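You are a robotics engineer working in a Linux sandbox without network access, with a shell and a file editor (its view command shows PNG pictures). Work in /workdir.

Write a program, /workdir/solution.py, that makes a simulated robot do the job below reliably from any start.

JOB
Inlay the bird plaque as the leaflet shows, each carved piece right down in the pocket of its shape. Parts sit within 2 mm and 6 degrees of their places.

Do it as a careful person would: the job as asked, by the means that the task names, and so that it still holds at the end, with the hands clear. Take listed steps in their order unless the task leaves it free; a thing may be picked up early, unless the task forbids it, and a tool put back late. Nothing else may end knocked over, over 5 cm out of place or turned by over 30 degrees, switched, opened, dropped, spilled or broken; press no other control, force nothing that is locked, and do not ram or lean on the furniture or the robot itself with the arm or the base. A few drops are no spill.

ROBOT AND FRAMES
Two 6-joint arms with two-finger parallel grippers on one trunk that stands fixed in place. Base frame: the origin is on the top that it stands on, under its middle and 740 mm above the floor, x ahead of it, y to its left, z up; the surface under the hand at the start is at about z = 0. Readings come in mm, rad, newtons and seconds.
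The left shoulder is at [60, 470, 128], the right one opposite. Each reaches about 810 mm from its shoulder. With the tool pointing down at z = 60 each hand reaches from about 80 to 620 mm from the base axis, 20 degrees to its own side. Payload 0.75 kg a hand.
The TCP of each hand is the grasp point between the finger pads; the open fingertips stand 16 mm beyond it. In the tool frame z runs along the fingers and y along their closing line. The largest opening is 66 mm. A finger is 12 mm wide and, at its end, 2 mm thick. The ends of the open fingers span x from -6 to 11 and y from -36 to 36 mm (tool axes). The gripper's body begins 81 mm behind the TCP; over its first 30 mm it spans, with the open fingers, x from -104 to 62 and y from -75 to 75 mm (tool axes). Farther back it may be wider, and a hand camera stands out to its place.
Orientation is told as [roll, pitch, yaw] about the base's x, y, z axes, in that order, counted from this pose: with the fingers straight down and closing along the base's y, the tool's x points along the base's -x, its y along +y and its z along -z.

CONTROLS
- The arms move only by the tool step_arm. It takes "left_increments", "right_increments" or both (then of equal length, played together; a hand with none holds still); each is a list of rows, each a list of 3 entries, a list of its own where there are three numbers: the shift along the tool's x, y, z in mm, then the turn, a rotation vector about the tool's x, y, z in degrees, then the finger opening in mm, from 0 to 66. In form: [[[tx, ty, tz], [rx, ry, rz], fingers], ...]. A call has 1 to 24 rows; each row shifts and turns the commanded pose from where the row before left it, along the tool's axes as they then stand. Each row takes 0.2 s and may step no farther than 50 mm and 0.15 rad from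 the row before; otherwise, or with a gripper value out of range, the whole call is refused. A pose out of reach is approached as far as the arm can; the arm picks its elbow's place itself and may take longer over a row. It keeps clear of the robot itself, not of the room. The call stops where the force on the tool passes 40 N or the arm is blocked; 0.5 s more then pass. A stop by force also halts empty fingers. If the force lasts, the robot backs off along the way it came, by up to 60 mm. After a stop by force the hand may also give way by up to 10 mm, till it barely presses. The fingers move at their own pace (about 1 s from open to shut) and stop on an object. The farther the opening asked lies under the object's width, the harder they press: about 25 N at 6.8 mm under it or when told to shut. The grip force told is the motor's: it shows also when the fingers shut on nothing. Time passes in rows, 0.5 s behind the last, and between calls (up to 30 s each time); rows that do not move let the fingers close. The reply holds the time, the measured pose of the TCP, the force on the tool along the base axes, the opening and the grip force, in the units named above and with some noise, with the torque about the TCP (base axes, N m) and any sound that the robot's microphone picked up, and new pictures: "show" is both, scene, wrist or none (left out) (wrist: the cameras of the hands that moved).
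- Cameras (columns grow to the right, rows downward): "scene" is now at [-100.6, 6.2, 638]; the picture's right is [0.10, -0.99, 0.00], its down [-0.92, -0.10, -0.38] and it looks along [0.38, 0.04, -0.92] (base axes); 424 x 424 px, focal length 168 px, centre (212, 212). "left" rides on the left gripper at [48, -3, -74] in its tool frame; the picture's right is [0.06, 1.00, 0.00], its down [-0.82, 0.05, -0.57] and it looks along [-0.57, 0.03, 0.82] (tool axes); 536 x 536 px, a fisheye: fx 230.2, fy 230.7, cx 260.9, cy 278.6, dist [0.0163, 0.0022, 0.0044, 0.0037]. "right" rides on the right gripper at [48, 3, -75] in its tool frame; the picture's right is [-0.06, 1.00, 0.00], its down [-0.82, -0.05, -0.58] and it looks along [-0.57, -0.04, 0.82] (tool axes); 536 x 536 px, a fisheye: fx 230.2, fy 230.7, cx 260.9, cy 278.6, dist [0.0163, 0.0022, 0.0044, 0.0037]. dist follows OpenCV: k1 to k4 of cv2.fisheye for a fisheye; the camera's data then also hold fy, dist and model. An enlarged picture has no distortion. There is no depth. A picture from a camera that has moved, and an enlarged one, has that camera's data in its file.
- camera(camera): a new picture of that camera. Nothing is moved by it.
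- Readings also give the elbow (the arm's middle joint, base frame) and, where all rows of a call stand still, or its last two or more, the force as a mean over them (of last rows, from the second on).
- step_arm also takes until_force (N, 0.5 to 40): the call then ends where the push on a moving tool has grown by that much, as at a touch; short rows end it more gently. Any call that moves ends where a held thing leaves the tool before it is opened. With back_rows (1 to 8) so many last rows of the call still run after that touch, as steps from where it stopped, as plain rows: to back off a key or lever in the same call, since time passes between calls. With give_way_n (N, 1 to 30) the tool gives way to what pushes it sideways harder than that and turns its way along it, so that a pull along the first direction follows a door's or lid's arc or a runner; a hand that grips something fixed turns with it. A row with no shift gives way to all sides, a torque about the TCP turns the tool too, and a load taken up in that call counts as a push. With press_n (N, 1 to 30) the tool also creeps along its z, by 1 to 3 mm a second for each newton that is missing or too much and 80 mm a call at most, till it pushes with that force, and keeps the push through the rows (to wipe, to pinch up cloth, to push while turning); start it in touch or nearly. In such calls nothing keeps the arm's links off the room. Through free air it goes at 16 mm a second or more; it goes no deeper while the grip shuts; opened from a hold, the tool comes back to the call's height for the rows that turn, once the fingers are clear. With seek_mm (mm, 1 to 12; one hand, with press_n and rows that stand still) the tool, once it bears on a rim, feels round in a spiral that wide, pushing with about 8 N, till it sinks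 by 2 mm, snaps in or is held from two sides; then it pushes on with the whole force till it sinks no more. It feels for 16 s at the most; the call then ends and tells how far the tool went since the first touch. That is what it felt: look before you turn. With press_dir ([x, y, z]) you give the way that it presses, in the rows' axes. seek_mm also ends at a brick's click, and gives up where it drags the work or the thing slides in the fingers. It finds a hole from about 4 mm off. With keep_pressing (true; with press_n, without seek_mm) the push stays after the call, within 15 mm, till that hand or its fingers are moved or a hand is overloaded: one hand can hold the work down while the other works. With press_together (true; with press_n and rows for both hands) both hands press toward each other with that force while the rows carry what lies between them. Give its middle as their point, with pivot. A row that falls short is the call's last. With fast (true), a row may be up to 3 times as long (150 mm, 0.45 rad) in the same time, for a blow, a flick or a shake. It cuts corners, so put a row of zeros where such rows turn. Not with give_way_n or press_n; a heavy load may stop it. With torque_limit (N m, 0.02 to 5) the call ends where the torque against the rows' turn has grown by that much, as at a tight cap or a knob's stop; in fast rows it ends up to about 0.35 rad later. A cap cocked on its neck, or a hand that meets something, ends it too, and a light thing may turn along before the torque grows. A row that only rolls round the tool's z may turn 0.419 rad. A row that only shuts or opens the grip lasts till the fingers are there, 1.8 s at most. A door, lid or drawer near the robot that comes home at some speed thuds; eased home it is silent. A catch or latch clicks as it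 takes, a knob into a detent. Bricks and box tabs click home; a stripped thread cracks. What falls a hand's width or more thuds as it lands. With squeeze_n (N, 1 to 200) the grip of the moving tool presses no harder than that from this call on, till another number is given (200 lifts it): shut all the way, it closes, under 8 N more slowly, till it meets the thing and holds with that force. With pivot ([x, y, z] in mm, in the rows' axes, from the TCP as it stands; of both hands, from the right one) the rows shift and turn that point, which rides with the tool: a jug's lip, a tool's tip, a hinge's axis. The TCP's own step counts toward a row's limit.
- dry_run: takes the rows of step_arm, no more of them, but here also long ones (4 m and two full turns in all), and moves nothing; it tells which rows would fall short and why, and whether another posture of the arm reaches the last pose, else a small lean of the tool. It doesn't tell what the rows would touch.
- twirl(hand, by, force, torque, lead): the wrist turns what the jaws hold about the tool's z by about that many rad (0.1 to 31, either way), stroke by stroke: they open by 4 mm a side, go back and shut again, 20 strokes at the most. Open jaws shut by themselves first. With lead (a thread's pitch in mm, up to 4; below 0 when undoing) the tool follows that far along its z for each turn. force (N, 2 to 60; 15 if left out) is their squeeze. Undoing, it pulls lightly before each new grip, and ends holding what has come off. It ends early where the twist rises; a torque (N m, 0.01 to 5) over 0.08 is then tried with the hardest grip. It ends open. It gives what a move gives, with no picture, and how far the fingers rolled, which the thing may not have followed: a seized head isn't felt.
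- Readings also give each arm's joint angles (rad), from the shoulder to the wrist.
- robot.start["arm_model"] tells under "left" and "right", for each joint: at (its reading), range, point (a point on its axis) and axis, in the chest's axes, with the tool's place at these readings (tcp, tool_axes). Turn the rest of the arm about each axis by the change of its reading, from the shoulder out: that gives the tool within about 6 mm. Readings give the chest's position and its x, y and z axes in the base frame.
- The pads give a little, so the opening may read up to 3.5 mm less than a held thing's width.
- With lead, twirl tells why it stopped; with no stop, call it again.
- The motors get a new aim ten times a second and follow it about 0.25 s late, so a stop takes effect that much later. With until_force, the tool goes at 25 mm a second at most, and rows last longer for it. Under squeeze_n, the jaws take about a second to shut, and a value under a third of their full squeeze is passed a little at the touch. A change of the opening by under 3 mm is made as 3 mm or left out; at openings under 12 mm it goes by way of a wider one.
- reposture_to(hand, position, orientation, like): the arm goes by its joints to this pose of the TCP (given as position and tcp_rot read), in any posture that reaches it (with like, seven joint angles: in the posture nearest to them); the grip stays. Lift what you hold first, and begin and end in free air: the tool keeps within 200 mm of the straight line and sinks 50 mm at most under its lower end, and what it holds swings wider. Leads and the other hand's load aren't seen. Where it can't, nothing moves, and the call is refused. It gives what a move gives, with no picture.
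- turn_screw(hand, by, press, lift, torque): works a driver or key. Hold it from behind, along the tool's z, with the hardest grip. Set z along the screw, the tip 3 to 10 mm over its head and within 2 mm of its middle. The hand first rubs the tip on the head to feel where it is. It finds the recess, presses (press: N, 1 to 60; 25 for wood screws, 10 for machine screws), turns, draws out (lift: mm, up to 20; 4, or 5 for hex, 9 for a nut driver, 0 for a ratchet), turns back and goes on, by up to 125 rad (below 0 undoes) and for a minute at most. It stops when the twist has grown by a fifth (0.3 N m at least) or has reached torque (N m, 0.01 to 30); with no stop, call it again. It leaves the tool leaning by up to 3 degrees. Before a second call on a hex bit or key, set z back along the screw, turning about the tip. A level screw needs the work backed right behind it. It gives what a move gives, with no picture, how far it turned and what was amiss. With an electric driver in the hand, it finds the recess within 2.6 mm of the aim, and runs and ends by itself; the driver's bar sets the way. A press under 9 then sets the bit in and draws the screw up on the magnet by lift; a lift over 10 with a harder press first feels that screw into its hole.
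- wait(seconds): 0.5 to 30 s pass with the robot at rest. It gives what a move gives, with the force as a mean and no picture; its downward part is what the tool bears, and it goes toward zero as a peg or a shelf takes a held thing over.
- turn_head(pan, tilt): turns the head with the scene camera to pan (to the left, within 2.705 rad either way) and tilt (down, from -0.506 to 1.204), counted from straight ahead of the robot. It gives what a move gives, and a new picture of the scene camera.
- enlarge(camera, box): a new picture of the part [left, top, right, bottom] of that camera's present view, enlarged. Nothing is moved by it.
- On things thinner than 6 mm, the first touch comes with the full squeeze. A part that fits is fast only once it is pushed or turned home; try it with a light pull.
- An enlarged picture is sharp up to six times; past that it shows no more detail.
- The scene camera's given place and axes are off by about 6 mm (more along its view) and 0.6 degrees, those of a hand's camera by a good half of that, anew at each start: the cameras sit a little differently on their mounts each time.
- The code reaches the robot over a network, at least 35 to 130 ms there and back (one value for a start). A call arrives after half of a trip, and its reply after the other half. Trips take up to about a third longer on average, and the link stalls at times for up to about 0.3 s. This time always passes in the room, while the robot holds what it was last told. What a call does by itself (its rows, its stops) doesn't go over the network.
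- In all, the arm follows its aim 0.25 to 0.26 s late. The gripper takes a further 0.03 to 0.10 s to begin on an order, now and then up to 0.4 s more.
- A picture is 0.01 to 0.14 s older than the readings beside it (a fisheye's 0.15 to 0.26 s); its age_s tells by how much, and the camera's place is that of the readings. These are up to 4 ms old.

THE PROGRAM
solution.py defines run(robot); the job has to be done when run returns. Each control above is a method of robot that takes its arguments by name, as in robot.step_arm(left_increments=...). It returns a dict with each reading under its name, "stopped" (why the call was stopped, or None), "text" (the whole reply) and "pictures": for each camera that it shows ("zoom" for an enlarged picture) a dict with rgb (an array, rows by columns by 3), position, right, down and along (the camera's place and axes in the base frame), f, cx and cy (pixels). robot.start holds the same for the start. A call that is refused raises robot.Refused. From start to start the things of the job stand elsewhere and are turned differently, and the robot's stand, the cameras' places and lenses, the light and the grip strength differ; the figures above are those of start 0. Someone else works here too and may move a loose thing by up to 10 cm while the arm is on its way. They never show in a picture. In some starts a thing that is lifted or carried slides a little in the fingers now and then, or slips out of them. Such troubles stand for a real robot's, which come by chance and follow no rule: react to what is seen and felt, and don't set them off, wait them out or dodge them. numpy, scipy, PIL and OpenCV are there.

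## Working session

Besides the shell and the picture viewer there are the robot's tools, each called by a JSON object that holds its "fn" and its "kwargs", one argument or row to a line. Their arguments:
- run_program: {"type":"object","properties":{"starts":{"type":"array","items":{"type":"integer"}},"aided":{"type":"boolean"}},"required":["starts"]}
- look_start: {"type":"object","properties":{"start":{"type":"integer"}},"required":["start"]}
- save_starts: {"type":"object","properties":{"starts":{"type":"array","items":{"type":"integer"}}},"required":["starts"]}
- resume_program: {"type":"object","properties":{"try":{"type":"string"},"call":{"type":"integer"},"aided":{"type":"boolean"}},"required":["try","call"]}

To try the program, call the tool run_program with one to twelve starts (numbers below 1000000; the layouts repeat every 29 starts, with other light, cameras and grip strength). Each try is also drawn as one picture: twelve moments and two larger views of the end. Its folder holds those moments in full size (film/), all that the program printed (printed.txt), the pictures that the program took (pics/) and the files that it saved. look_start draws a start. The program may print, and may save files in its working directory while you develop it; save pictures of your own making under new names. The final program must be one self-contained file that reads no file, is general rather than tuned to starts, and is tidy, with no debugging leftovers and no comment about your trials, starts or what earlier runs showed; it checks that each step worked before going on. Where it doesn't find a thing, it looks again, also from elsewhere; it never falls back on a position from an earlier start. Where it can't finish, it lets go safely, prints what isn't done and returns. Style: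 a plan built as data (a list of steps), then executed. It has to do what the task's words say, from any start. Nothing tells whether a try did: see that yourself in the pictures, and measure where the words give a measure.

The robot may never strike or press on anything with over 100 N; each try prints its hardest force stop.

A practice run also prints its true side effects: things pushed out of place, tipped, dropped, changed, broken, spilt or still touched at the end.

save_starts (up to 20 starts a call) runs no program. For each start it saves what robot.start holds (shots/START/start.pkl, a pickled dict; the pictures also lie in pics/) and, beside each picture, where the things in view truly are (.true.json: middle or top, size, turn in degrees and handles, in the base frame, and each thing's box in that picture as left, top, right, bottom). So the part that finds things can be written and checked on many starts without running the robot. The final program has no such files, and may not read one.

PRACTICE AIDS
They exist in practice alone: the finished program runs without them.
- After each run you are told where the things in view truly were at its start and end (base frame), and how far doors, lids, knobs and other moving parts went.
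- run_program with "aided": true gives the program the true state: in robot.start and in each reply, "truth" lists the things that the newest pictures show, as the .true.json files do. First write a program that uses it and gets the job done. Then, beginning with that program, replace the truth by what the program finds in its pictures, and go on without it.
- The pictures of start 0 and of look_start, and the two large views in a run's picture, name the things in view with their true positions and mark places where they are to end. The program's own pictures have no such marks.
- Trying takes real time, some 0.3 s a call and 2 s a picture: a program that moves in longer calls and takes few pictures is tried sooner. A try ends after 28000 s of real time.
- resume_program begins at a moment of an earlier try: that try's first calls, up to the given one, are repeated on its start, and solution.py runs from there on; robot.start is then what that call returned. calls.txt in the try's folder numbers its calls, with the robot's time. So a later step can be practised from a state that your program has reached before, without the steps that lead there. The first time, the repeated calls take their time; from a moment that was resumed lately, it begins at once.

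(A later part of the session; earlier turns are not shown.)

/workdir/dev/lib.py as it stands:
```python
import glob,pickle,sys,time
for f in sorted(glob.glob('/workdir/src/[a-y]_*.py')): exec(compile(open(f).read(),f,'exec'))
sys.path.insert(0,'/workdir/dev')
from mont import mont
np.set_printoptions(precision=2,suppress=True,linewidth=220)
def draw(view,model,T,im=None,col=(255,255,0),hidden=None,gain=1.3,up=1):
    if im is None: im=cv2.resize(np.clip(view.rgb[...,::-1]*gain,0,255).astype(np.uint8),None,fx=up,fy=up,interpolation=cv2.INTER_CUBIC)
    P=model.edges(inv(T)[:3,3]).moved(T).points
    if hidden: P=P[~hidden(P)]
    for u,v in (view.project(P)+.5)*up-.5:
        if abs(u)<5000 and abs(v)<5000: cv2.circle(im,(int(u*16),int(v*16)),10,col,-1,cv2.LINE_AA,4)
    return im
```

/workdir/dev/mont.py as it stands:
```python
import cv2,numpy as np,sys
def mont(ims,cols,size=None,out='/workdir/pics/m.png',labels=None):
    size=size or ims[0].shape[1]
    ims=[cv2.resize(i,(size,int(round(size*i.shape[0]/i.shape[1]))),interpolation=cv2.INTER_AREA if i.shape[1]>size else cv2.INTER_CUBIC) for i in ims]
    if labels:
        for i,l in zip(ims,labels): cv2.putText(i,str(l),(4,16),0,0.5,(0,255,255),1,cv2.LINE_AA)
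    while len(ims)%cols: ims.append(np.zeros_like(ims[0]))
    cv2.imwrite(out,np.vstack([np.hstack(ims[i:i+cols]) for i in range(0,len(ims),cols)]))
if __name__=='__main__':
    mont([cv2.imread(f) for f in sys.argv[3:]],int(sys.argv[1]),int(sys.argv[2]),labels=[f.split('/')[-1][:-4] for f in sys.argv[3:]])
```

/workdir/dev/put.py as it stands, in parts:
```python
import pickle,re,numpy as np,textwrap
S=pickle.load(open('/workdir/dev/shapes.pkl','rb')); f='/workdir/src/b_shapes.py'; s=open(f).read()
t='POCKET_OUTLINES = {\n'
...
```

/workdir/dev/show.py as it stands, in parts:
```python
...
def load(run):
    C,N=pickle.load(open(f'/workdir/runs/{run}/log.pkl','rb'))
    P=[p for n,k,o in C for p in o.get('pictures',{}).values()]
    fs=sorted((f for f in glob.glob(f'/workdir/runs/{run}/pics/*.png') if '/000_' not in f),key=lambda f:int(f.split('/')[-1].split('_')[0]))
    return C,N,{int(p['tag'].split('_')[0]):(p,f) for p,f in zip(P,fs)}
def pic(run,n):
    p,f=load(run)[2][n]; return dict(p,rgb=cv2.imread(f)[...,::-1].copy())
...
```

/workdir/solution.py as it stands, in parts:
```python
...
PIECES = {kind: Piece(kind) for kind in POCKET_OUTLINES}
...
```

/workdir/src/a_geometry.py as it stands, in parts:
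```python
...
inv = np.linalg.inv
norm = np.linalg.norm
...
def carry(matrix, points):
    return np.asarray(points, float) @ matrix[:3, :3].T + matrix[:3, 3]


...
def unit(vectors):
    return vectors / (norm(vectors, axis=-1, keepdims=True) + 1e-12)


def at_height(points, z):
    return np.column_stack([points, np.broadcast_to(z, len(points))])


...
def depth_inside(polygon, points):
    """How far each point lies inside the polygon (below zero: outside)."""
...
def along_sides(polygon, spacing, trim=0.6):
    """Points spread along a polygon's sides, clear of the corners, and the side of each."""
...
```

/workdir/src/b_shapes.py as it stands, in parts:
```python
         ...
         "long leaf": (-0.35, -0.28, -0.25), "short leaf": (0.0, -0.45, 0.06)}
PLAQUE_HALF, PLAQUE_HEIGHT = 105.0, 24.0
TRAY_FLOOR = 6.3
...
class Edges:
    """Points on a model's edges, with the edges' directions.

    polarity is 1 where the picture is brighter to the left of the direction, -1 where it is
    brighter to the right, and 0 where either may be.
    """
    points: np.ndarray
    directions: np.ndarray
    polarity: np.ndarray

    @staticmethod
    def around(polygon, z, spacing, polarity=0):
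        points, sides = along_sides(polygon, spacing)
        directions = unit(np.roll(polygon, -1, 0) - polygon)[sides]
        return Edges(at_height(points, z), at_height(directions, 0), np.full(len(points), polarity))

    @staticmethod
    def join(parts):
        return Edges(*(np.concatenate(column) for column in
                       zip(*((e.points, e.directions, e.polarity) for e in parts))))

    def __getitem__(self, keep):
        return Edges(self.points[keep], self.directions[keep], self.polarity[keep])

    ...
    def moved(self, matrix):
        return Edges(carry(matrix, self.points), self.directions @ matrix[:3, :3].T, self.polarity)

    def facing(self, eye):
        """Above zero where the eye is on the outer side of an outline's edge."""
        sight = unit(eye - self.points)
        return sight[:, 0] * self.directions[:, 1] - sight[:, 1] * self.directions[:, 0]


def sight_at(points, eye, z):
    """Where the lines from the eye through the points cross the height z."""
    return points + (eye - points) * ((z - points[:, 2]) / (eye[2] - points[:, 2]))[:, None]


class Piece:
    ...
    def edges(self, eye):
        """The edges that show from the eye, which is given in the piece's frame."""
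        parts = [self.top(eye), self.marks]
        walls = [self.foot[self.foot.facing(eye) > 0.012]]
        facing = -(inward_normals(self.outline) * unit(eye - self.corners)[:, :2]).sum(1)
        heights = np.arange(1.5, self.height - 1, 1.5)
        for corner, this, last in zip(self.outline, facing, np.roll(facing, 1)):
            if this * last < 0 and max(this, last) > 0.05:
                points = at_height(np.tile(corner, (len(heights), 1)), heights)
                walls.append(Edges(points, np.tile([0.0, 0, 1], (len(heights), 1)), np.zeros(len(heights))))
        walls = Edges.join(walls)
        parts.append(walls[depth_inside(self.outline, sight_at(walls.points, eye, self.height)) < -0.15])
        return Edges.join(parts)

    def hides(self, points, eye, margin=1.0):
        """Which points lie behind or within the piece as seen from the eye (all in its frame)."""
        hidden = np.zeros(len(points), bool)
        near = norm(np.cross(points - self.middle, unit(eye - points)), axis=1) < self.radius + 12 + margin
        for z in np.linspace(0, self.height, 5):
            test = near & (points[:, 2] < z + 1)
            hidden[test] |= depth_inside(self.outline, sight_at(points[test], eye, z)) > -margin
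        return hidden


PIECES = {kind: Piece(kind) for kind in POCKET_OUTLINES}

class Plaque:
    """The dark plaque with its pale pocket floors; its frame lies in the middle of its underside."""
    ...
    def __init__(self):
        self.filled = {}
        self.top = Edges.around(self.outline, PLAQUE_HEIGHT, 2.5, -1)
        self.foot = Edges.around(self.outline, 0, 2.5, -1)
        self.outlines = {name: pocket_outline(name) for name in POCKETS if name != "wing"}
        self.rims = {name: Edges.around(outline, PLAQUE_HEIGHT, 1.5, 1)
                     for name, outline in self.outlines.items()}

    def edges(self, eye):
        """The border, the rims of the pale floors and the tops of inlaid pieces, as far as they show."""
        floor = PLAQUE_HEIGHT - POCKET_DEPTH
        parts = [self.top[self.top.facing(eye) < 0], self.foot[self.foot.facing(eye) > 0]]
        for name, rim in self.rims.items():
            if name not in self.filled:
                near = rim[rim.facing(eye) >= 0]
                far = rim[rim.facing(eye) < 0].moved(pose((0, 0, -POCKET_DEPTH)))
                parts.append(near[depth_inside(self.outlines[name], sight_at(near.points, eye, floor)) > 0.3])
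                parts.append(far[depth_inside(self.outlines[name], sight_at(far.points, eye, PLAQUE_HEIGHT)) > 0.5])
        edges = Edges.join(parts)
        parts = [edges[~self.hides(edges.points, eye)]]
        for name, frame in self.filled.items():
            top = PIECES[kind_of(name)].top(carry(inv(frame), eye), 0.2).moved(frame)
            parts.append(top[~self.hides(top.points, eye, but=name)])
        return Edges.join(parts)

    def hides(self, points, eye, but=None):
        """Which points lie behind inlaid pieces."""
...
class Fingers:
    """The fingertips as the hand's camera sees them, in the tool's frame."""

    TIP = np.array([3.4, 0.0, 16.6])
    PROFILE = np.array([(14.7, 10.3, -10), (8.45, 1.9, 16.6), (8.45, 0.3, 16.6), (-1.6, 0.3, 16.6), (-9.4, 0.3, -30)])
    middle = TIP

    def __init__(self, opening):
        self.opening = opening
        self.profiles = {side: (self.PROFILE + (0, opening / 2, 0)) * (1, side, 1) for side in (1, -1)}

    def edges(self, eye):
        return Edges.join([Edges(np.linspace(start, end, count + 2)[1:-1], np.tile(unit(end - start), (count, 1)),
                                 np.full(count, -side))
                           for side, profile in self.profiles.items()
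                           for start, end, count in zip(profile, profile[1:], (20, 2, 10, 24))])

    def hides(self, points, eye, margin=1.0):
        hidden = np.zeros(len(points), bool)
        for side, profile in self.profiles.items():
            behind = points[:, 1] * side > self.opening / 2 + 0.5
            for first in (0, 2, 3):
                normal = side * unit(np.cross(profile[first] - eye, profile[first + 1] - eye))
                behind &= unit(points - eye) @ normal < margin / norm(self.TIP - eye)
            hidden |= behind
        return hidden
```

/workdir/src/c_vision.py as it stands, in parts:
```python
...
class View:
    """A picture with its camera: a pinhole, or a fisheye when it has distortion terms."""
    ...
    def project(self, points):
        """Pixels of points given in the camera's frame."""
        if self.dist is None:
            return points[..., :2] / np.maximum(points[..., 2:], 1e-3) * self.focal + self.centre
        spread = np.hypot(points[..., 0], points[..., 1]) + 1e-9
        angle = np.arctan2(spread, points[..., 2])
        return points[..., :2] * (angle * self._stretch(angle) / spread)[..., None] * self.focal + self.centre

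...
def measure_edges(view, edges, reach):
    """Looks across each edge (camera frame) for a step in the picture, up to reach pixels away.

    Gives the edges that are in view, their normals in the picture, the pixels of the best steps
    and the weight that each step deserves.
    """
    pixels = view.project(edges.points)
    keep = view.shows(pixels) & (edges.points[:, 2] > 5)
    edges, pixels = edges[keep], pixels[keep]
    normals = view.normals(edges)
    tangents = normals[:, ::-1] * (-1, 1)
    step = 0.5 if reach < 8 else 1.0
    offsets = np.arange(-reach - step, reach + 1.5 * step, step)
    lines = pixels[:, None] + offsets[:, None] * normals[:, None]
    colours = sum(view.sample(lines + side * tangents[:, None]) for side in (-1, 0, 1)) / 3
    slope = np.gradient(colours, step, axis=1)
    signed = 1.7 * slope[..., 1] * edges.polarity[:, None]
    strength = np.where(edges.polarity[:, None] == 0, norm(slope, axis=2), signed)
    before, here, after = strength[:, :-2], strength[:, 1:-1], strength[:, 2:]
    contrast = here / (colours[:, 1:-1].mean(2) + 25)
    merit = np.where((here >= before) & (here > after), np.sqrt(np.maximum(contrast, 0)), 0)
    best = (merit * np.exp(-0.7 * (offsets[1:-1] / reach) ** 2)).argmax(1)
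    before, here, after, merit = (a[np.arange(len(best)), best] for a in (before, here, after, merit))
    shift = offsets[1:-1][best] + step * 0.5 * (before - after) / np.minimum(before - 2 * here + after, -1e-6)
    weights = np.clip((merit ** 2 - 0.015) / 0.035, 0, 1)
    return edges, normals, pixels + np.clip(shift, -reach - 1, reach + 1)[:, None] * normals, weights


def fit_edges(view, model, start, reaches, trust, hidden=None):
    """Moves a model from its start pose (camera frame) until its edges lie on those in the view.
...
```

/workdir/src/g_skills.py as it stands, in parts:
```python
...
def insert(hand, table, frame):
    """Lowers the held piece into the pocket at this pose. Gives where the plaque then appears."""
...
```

View /workdir/pics/m.png

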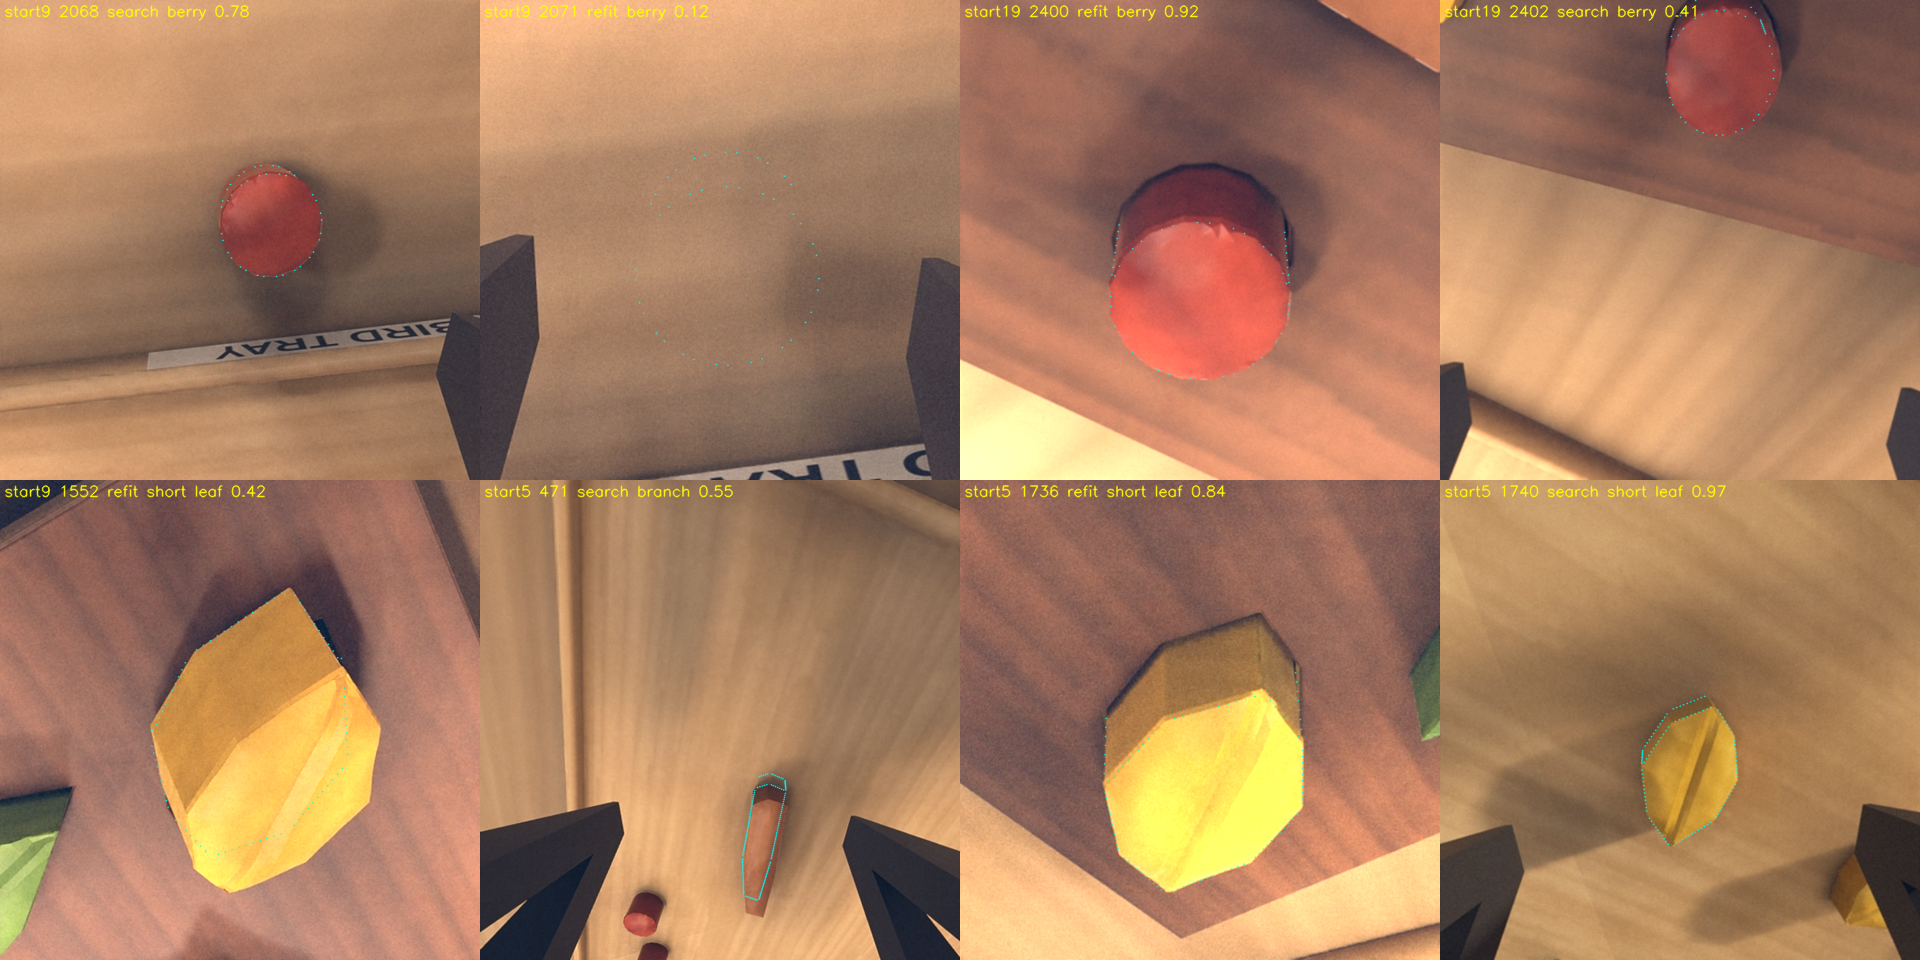

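```bash
cd /workdir && awk '{n=substr($1,2)+0} n>=1510 && n<=1553' runs/014_start9/log.txt | grep -v "nudge\|cand" | cut -c1-160; python3 - <<'EOF'
import sys; sys.path.insert(0,'dev')
from show import load
C,N,P=load('014_start9'); print([(n['tag'],n['what']) for n in N if 1520<int(n['tag'].split('_')[0])<1553])
EOF
```

```text
#1510   fit search short leaf 1510_zoom 0.94 118
#1510   seen short leaf [-8.12 7.77 5.00 | 2.5 3.2 4.6]
#1514   fit refit short leaf 1514_zoom 0.91 107
#1514   over grip [-0.72 -2.13 0.68 | -0.1 0.1 -0.3]
#1522   at grip [1.19 0.40 2.30 | -0.1 0.2 -0.1]
#1525   fit refit short leaf 1525_zoom 0.82 113
#1525   held short leaf 0.82 moved [0.24 -0.00 -0.15 | -0.4 0.1 0.8] width 23.5 24.4
#1527   fit refit short leaf 1527_zoom 0.86 118
#1527   held short leaf 0.86 moved [-0.03 0.00 -0.06 | 0.1 0.0 -0.1] width 23.5 24.4
#1528   fit plaque 1528_left 0.72 198
#1528   plaque seen [8.42 -2.02 8.14 | -2.4 2.3 5.1]
#1534   fit refit short leaf 1534_zoom 0.84 116
#1534   held short leaf 0.84 moved [0.06 0.01 0.04 | 0.1 -0.4 0.1] width 23.5 24.4
#1535   fit plaque 1535_left 0.72 177
#1535   lower 0 [-3.67 0.19 9.49 | -0.0 -0.3 -0.6] astray 3.82 0
#1536   lower 1 [-0.86 0.65 6.21 | 0.3 -0.1 -0.1] astray 1.11 0
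#1537   lower 2 [-0.24 0.30 4.32 | -0.1 -0.0 -0.0] astray 0.39 0
#1539   fit plaque 1539_left 0.77 173
#1539   lower 3 [-0.46 0.32 2.25 | 0.2 0.0 -0.2] astray 0.61 1
#1540   lower 4 [-0.73 -0.62 0.71 | 0.1 0.1 -0.1] astray 0.98 1
#1541   lower 5 [-0.66 -0.76 0.81 | -0.1 0.1 -0.2] astray 1.04 1
#1543   fit plaque 1543_left 0.79 176
#1543   lower 6 [-0.57 -0.54 0.77 | -0.5 -0.1 0.2] astray 0.84 2
#1544   lower 7 [-0.57 -0.54 0.77 | -0.5 -0.1 0.2] astray 0.84 3
#1545   lower 8 [-0.58 -0.50 0.67 | -0.4 -0.0 0.2] astray 0.82 4
#1551   fit plaque 1551_left 0.59 266
#1552   fit refit short leaf 1552_zoom 0.42 37
#1552 RESULT upper short leaf [0.02 -0.58 -7.71 | -0.1 0.4 9.8] 0.42 t 1457.8
#1552 Looking again: the short leaf does not show in its pocket.
[('1525_zoom', 'refit short leaf'), ('1527_zoom', 'refit short leaf'), ('1528_left', 'plaque'), ('1534_zoom', 'refit short leaf'), ('1535_left', 'plaque'), ('1539_left', 'plaque'), ('1543_left', 'plaque'), ('1551_left', 'plaque'), ('1552_zoom', 'refit short leaf')]
```

```bash
cd /workdir && python3 dev/show.py 3 650 014_start9 1534 1535 1543 1551 1551p 1552; awk '{n=substr($1,2)+0} n>=1545 && n<=1551' runs/014_start9/log.txt | cut -c1-200; cat runs/014_start9/printed.txt | tail -5
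```

```text
#1545    nudge [-0.2 -0.6  1.4] [-0.3 -0.3  0.3] need [ 1  7 -7  0 10  6] left [ 1  6 -5  0  7  5] lead [ 8  5 12  9 -4  7] [-3.0, 1.0, 3.6]
#1545   lower 8 [-0.58 -0.50 0.67 | -0.4 -0.0 0.2] astray 0.82 4
#1547    nudge [-0.3  2.2 -3.8] [0.7 0.8 0.1] need [  0 -10 -11   0  21  -1] left [ -3 -11   6   1 -13  -2] lead [  2 -25  20   5 -21  -1] [-0.7, 0.9, -0.9]
#1548    nudge [ 1.   1.  -4.8] [0.2 0.5 0.1] need [ -3 -25 -13   1  19  -3] left [ -4 -11   3   3   0  -3] lead [ -2 -32  17  10 -19  -6] [0.7, -0.6, -1.4]
#1549    nudge [2.4 1.1 0.6] [-0.1 -0.4  0. ] need [ -4 -11   3   3   0  -3] left [-3  1  0 -4  5 -2] lead [ -5 -29  27   6 -14  -7] [2.9, -2.3, -0.4]
#1551   fit plaque 1551_left 0.59 266
#2140 Looking again: the plaque is not where it was.
#2162 Looking again: the berry is out of reach.
#2165 Looking again: the berry is out of reach.
#2168 Looking again: the berry is out of reach.
#2171 Not done: tail, branch, upper long leaf, upper short leaf, lower berry
```

View /workdir/pics/m.png

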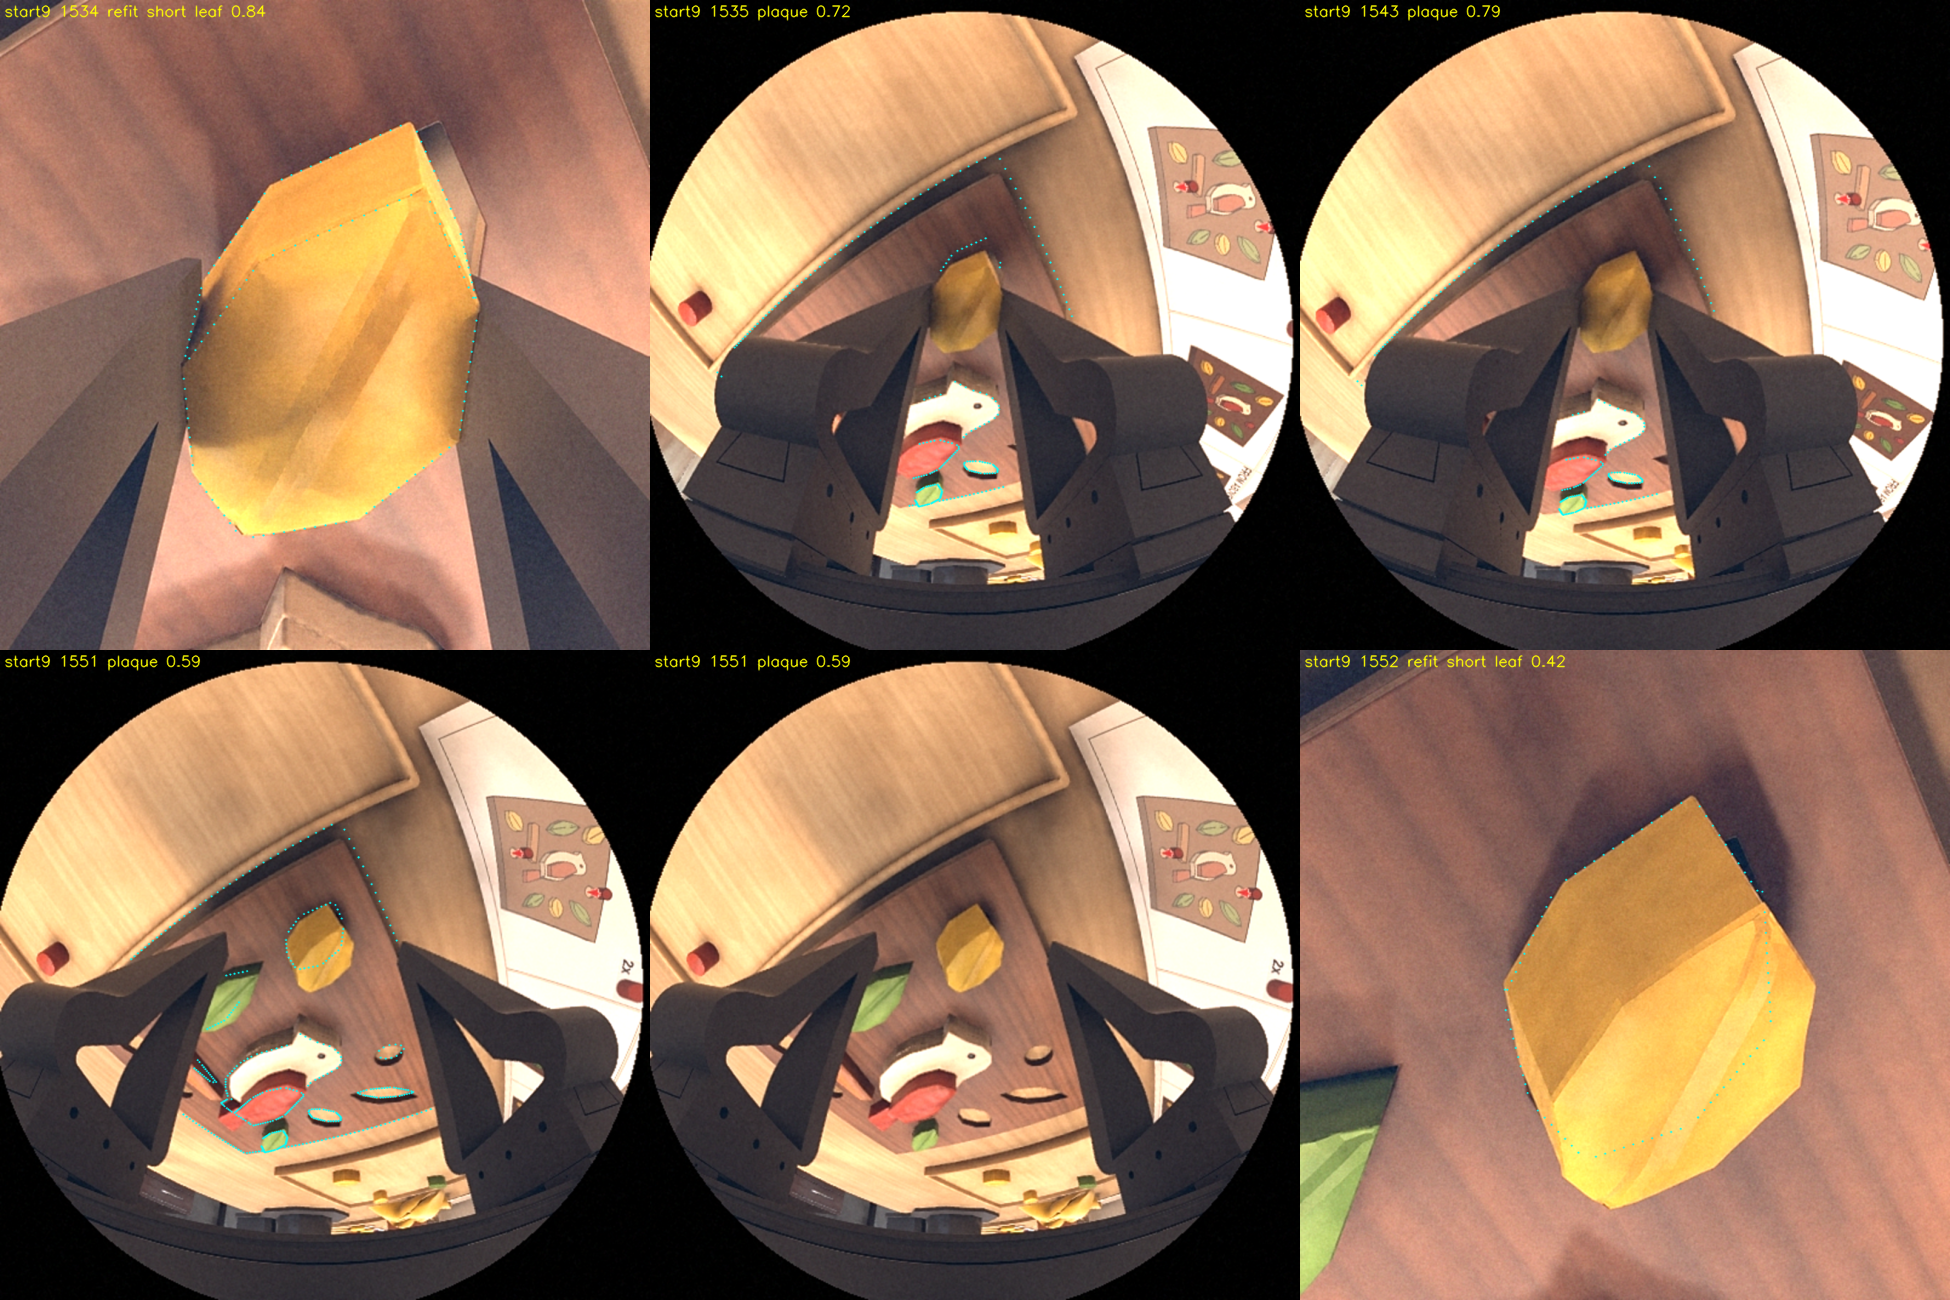

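```bash
cd /workdir && python3 - <<'EOF'
import re
def sub(path, old, new):
    s=open(path).read(); assert s.count(old)==1,(path,old,s.count(old)); open(path,'w').write(s.replace(old,new))
b='src/b_shapes.py'
sub(b,'''    polarity is 1 where the picture is brighter to the left of the direction, -1 where it is
    brighter to the right, and 0 where either may be.
    """
    points: np.ndarray
    directions: np.ndarray
    polarity: np.ndarray

    @staticmethod
    def around(polygon, z, spacing, polarity=0):
        points, sides = along_sides(polygon, spacing)
        directions = unit(np.roll(polygon, -1, 0) - polygon)[sides]
        return Edges(at_height(points, z), at_height(directions, 0), np.full(len(points), polarity))
''','''    rise weighs red, green and blue so that their sum rises toward the left of the direction;
    it is zero where any change of colour will do.
    """
    points: np.ndarray
    directions: np.ndarray
    rise: np.ndarray

    @staticmethod
    def around(polygon, z, spacing, rise=(0, 0, 0)):
        points, sides = along_sides(polygon, spacing)
        directions = unit(np.roll(polygon, -1, 0) - polygon)[sides]
        return Edges(at_height(points, z), at_height(directions, 0), np.tile(rise, (len(points), 1)))

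    @staticmethod
    def line(start, end, count, rise=(0, 0, 0)):
        points = np.linspace(start, end, count + 2)[1:-1]
        return Edges(points, np.tile(unit(end - start), (count, 1)), np.tile(rise, (count, 1)))
''')
sub(b,"(e.points, e.directions, e.polarity)","(e.points, e.directions, e.rise)")
sub(b,"self.polarity[keep])","self.rise[keep])")
sub(b,"matrix[:3, :3].T, self.polarity)","matrix[:3, :3].T, self.rise)")
sub(b,'''    def facing(self, eye):''','''    def inward(self, distance):
        """The points of an outline's edges, moved this far into it."""
        return self.points + distance * np.cross((0, 0, 1), self.directions)

    def facing(self, eye):''')
sub(b,'''        heights = np.arange(1.5, self.height - 1, 1.5)
        for corner, this, last in zip(self.outline, facing, np.roll(facing, 1)):
            if this * last < 0 and max(this, last) > 0.05:
                points = at_height(np.tile(corner, (len(heights), 1)), heights)
                walls.append(Edges(points, np.tile([0.0, 0, 1], (len(heights), 1)), np.zeros(len(heights))))
''','''        for corner, this, last in zip(self.corners, facing, np.roll(facing, 1)):
            if this * last < 0 and max(this, last) > 0.05:
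                walls.append(Edges.line(corner, corner + (0, 0, self.height), 10))
''')
sub(b,'''PLAQUE_HALF, PLAQUE_HEIGHT''','''# Weights of red, green and blue that rise from walnut to pale wood, even in shade, and from black to any colour.
PALER, BRIGHTER = np.array([-2.6, 5.0, -1.2]), np.array([0, 1.7, 0])
PLAQUE_HALF, PLAQUE_HEIGHT''')
sub(b,"PLAQUE_HEIGHT, 2.5, -1)","PLAQUE_HEIGHT, 2.5, -PALER)")
sub(b,"0, 2.5, -1)","0, 2.5, -PALER)")
sub(b,"PLAQUE_HEIGHT, 1.5, 1)","PLAQUE_HEIGHT, 1.5, PALER)")
sub(b,'''                parts.append(near[depth_inside(self.outlines[name], sight_at(near.points, eye, floor)) > 0.3])
                parts.append(far[depth_inside(self.outlines[name], sight_at(far.points, eye, PLAQUE_HEIGHT)) > 0.5])
''','''                for edges, z in ((near, floor), (far, PLAQUE_HEIGHT)):
                    parts.append(edges[depth_inside(self.outlines[name], sight_at(edges.inward(1), eye, z)) > 0.8])
''')
sub(b,'''        return Edges.join([Edges(np.linspace(start, end, count + 2)[1:-1], np.tile(unit(end - start), (count, 1)),
                                 np.full(count, -side))
                           for side, profile''','''        return Edges.join([Edges.line(start, end, count, -side * BRIGHTER) for side, profile''')
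sub(b,'''        hidden = np.zeros(len(points), bool)
        for side, profile in self.profiles.items():
            behind = points[:, 1] * side > self.opening / 2 + 0.5
            for first in (0, 2, 3):
                normal = side * unit(np.cross(profile[first] - eye, profile[first + 1] - eye))
                behind &= unit(points - eye) @ normal < margin / norm(self.TIP - eye)
            hidden |= behind
        return hidden
''','''        sights = unit(points - eye)
        by_knuckles = sights @ np.cross((0, 1, 0), self.KNUCKLE - eye) < 0
        hidden = np.zeros(len(points), bool)
        for side, profile in self.profiles.items():
            normals = side * unit(np.cross(profile[:-1] - eye, profile[1:] - eye))
            outer, _, end, inner = (sights @ normals.T < margin / norm(self.TIP - eye)).T
            hidden |= (points[:, 1] * side > self.opening / 2 + 0.5) & (outer | by_knuckles) & end & inner
        return hidden
''')
sub(b,'''    middle = TIP
''','''    KNUCKLE = np.array([21.5, 0.0, -37.5])
    middle = TIP
''')
c='src/c_vision.py'
sub(c,'''    signed = 1.7 * slope[..., 1] * edges.polarity[:, None]
    strength = np.where(edges.polarity[:, None] == 0, norm(slope, axis=2), signed)
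''','''    level = colours.mean(1) + 25
    signed = (slope * (edges.rise * level.mean(1, keepdims=True) / level)[:, None]).sum(2)
    strength = np.where(edges.rise.any(1)[:, None], signed, norm(slope, axis=2))
''')
sub('src/d_arms.py',"edges.polarity[:, None]","np.sign(edges.rise[:, 1:2])")
EOF
sed -n '/class Fingers/,$p' src/b_shapes.py; time python3 dev/k6.py 014_start19 014_start2 014_start5 014_start9
```

```text
class Fingers:
    """The fingertips as the hand's camera sees them, in the tool's frame."""

    TIP = np.array([3.4, 0.0, 16.6])
    PROFILE = np.array([(14.7, 10.3, -10), (8.45, 1.9, 16.6), (8.45, 0.3, 16.6), (-1.6, 0.3, 16.6), (-9.4, 0.3, -30)])
    KNUCKLE = np.array([21.5, 0.0, -37.5])
    middle = TIP

    def __init__(self, opening):
        self.opening = opening
        self.profiles = {side: (self.PROFILE + (0, opening / 2, 0)) * (1, side, 1) for side in (1, -1)}

    def edges(self, eye):
        return Edges.join([Edges.line(start, end, count, -side * BRIGHTER) for side, profile in self.profiles.items()
                           for start, end, count in zip(profile, profile[1:], (20, 2, 10, 24))])

    def hides(self, points, eye, margin=1.0):
        sights = unit(points - eye)
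        by_knuckles = sights @ np.cross((0, 1, 0), self.KNUCKLE - eye) < 0
        hidden = np.zeros(len(points), bool)
        for side, profile in self.profiles.items():
            normals = side * unit(np.cross(profile[:-1] - eye, profile[1:] - eye))
            outer, _, end, inner = (sights @ normals.T < margin / norm(self.TIP - eye)).T
            hidden |= (points[:, 1] * side > self.opening / 2 + 0.5) & (outer | by_knuckles) & end & inner
        return hidden

014_start19 bo25:89 wi68:90 ta110:88 br193:87 br417:89 br457:88 le883:85 le949:67 le988:64 le1032:65 le1191:61 le1241:74 le1302:77 le1606:93 le1715:76 le1758:76 le1795:84 be1838:71 be1946:73 be2030:73 be2329:83 be2368:83 be2421:75
014_start2 bo22:86 wi58:82 ta117:77 ta159:83 ta250:81 br578:80 br812:80 br854:77 le1146:72 le1190:83 le1231:82 le1276:78 le1319:76 le1364:66 le1664:80 le1705:80 le1761:74 le1802:74 le2057:76 be2099:62 be2150:65 be2185:80 be2227:75
014_start5 bo22:95 wi65:88 ta106:92 ta150:83 ta212:80 br493:79 br539:80 br584:81 le933:87 le980:69 le1026:69 le1071:72 le1311:80 le1353:74 le1396:80 le1709:77 le1755:73 le1801:73 le1846:72 le1975:70 le2014:79 le2066:73 be2357:82 be2404:77 be2447:75 be2482:75
014_start9 bo22:93 wi65:91 ta115:87 ta158:80 ta204:86 br447:88 br518:85 br557:84 le1045:76 le1083:80 le1390:87 le1528:60 le1603:60 le1669:47 le1826:75 le1861:71 le1896:76 be1965:71 be2008:73 be2047:72 be2091:72
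real	0m40.689s
user	0m40.692s
sys	0m0.179s
```

View /workdir/pics/m.png

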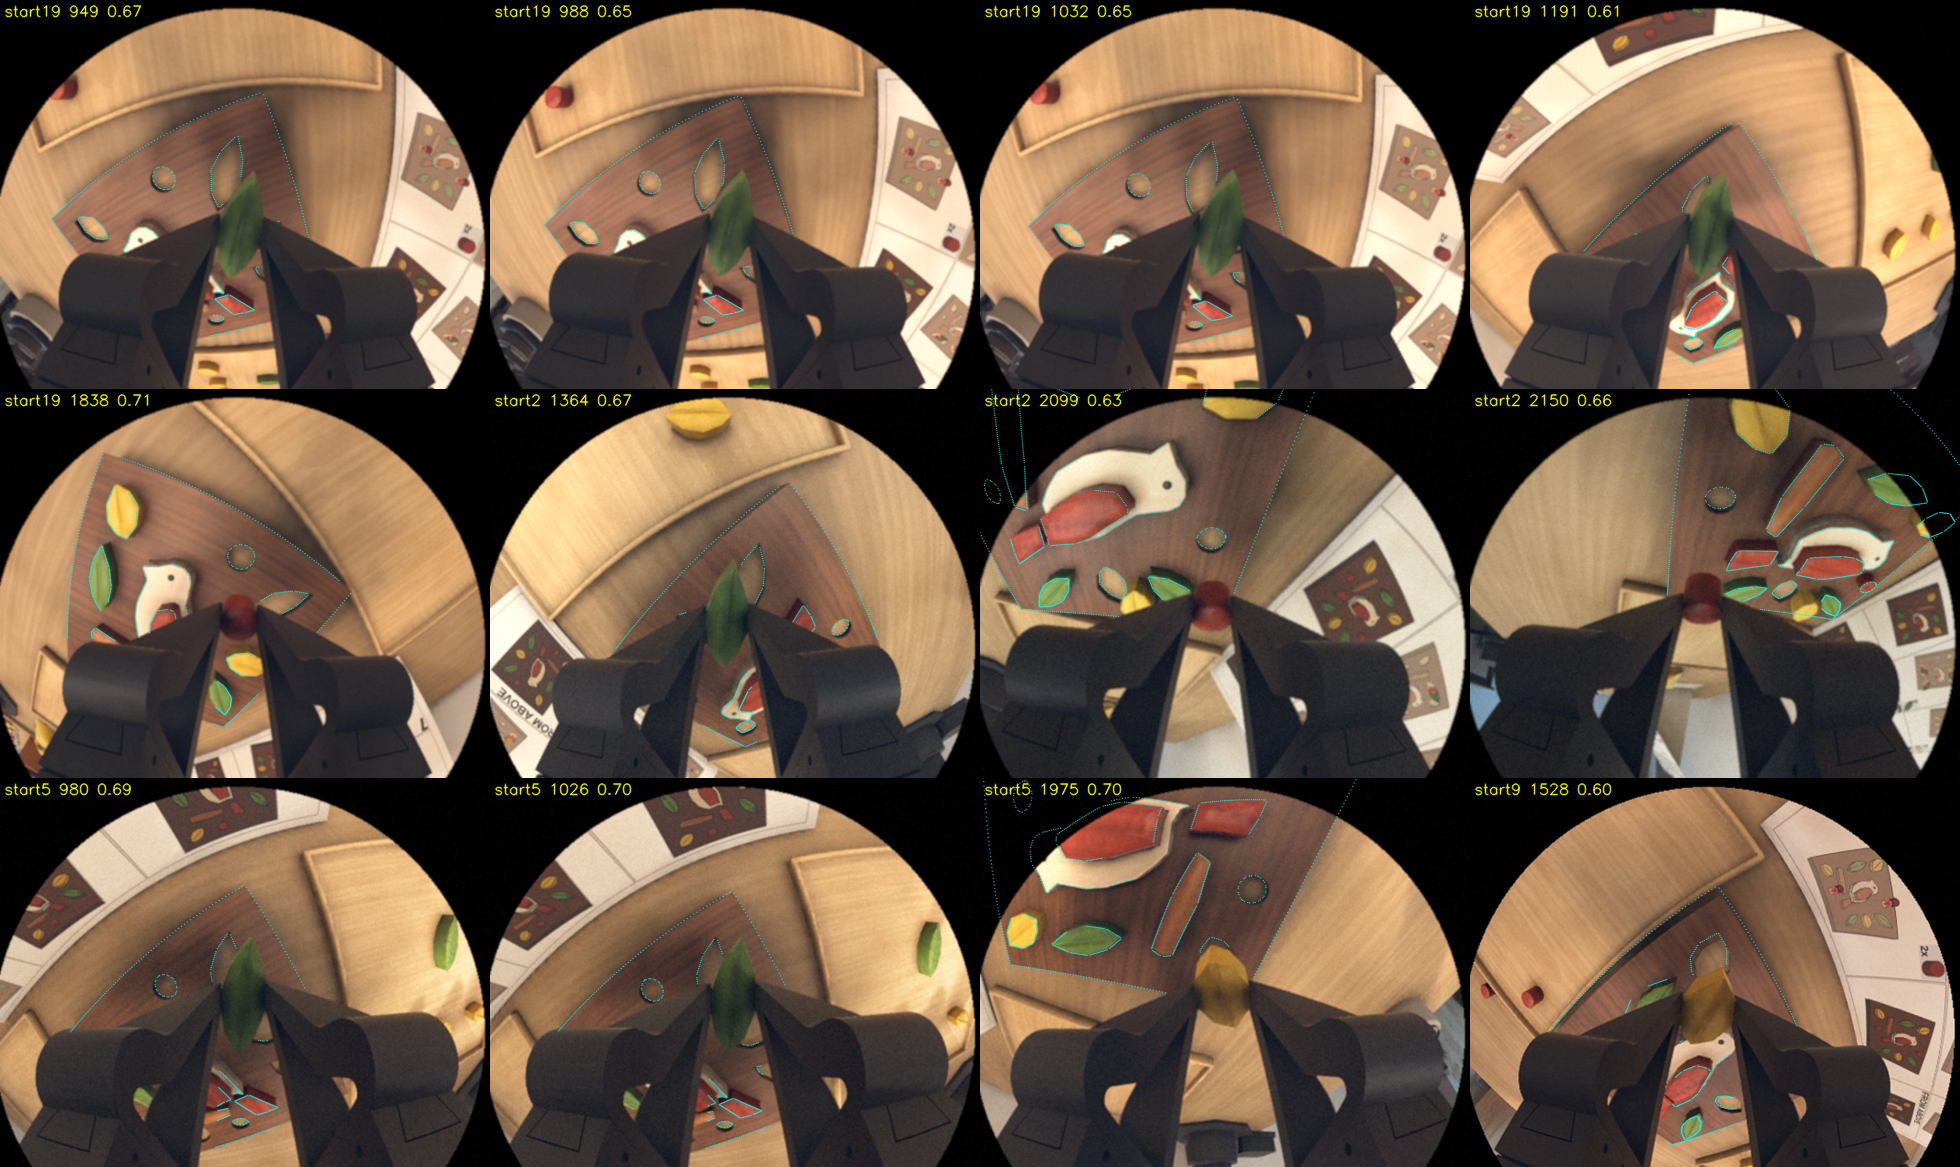

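```bash
cd /workdir && cat > dev/q2.py <<'EOF'
"""targets of the plaque's edges, drawn: green agree, red disagree, blue weak"""
from lib import *
from show import load,pic
def covers(h):
    def f(P):
        c=Fingers(h['width']).hides(carry(h['camera'],P),h['camera'][:3,3])
        if h['held']:
            into=inv(h['held'][1])@h['camera']; c|=PIECES[h['held'][0]].hides(carry(into,P),into[:3,3],1.5)
        return c
    return f
ims=[];labs=[]
for a in sys.argv[1:]:
    if 'start' in a: run=a; continue
    n=[n for n in load(run)[1] if n['what']=='plaque' and int(n['tag'].split('_')[0])==int(a)][0]
    v=View(pic(run,int(a))); pl=Plaque(); pl.filled=n['filled']; f=fit_edges(v,pl,n['pose'],(3,1.5,1,1),(10,.08),covers(n['hand']))
    e=pl.edges(inv(f.pose)[:3,3]).moved(f.pose); e=e[~covers(n['hand'])(e.points)]
    e,nr,t,w=measure_edges(v,e,2.5); px=v.project(e.points); err=((px-t)*nr).sum(1); up=4
    im=cv2.resize(np.clip(v.rgb[...,::-1]*1.6,0,255).astype(np.uint8),None,fx=up,fy=up,interpolation=cv2.INTER_CUBIC)
    for p,q,r,ww in zip((px+.5)*up-.5,(t+.5)*up-.5,err,w):
        col=(255,80,0) if ww<.15 else (0,255,0) if abs(r)<.63 else (0,0,255)
        cv2.circle(im,tuple((p*16).astype(int).tolist()),20,col,-1,cv2.LINE_AA,4)
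        if ww>.15: cv2.line(im,tuple((p*16).astype(int).tolist()),tuple(((p+3*(q-p))*16).astype(int).tolist()),col,1,cv2.LINE_AA,4)
    ims.append(im[200:1700,300:1800]); labs.append('%s %s %.2f'%(run,a,f.support))
mont(ims,2,980,labels=labs)
EOF
python3 dev/q2.py 014_start19 949 1191 014_start2 1364 014_start5 980
```

```text
(no output)
```

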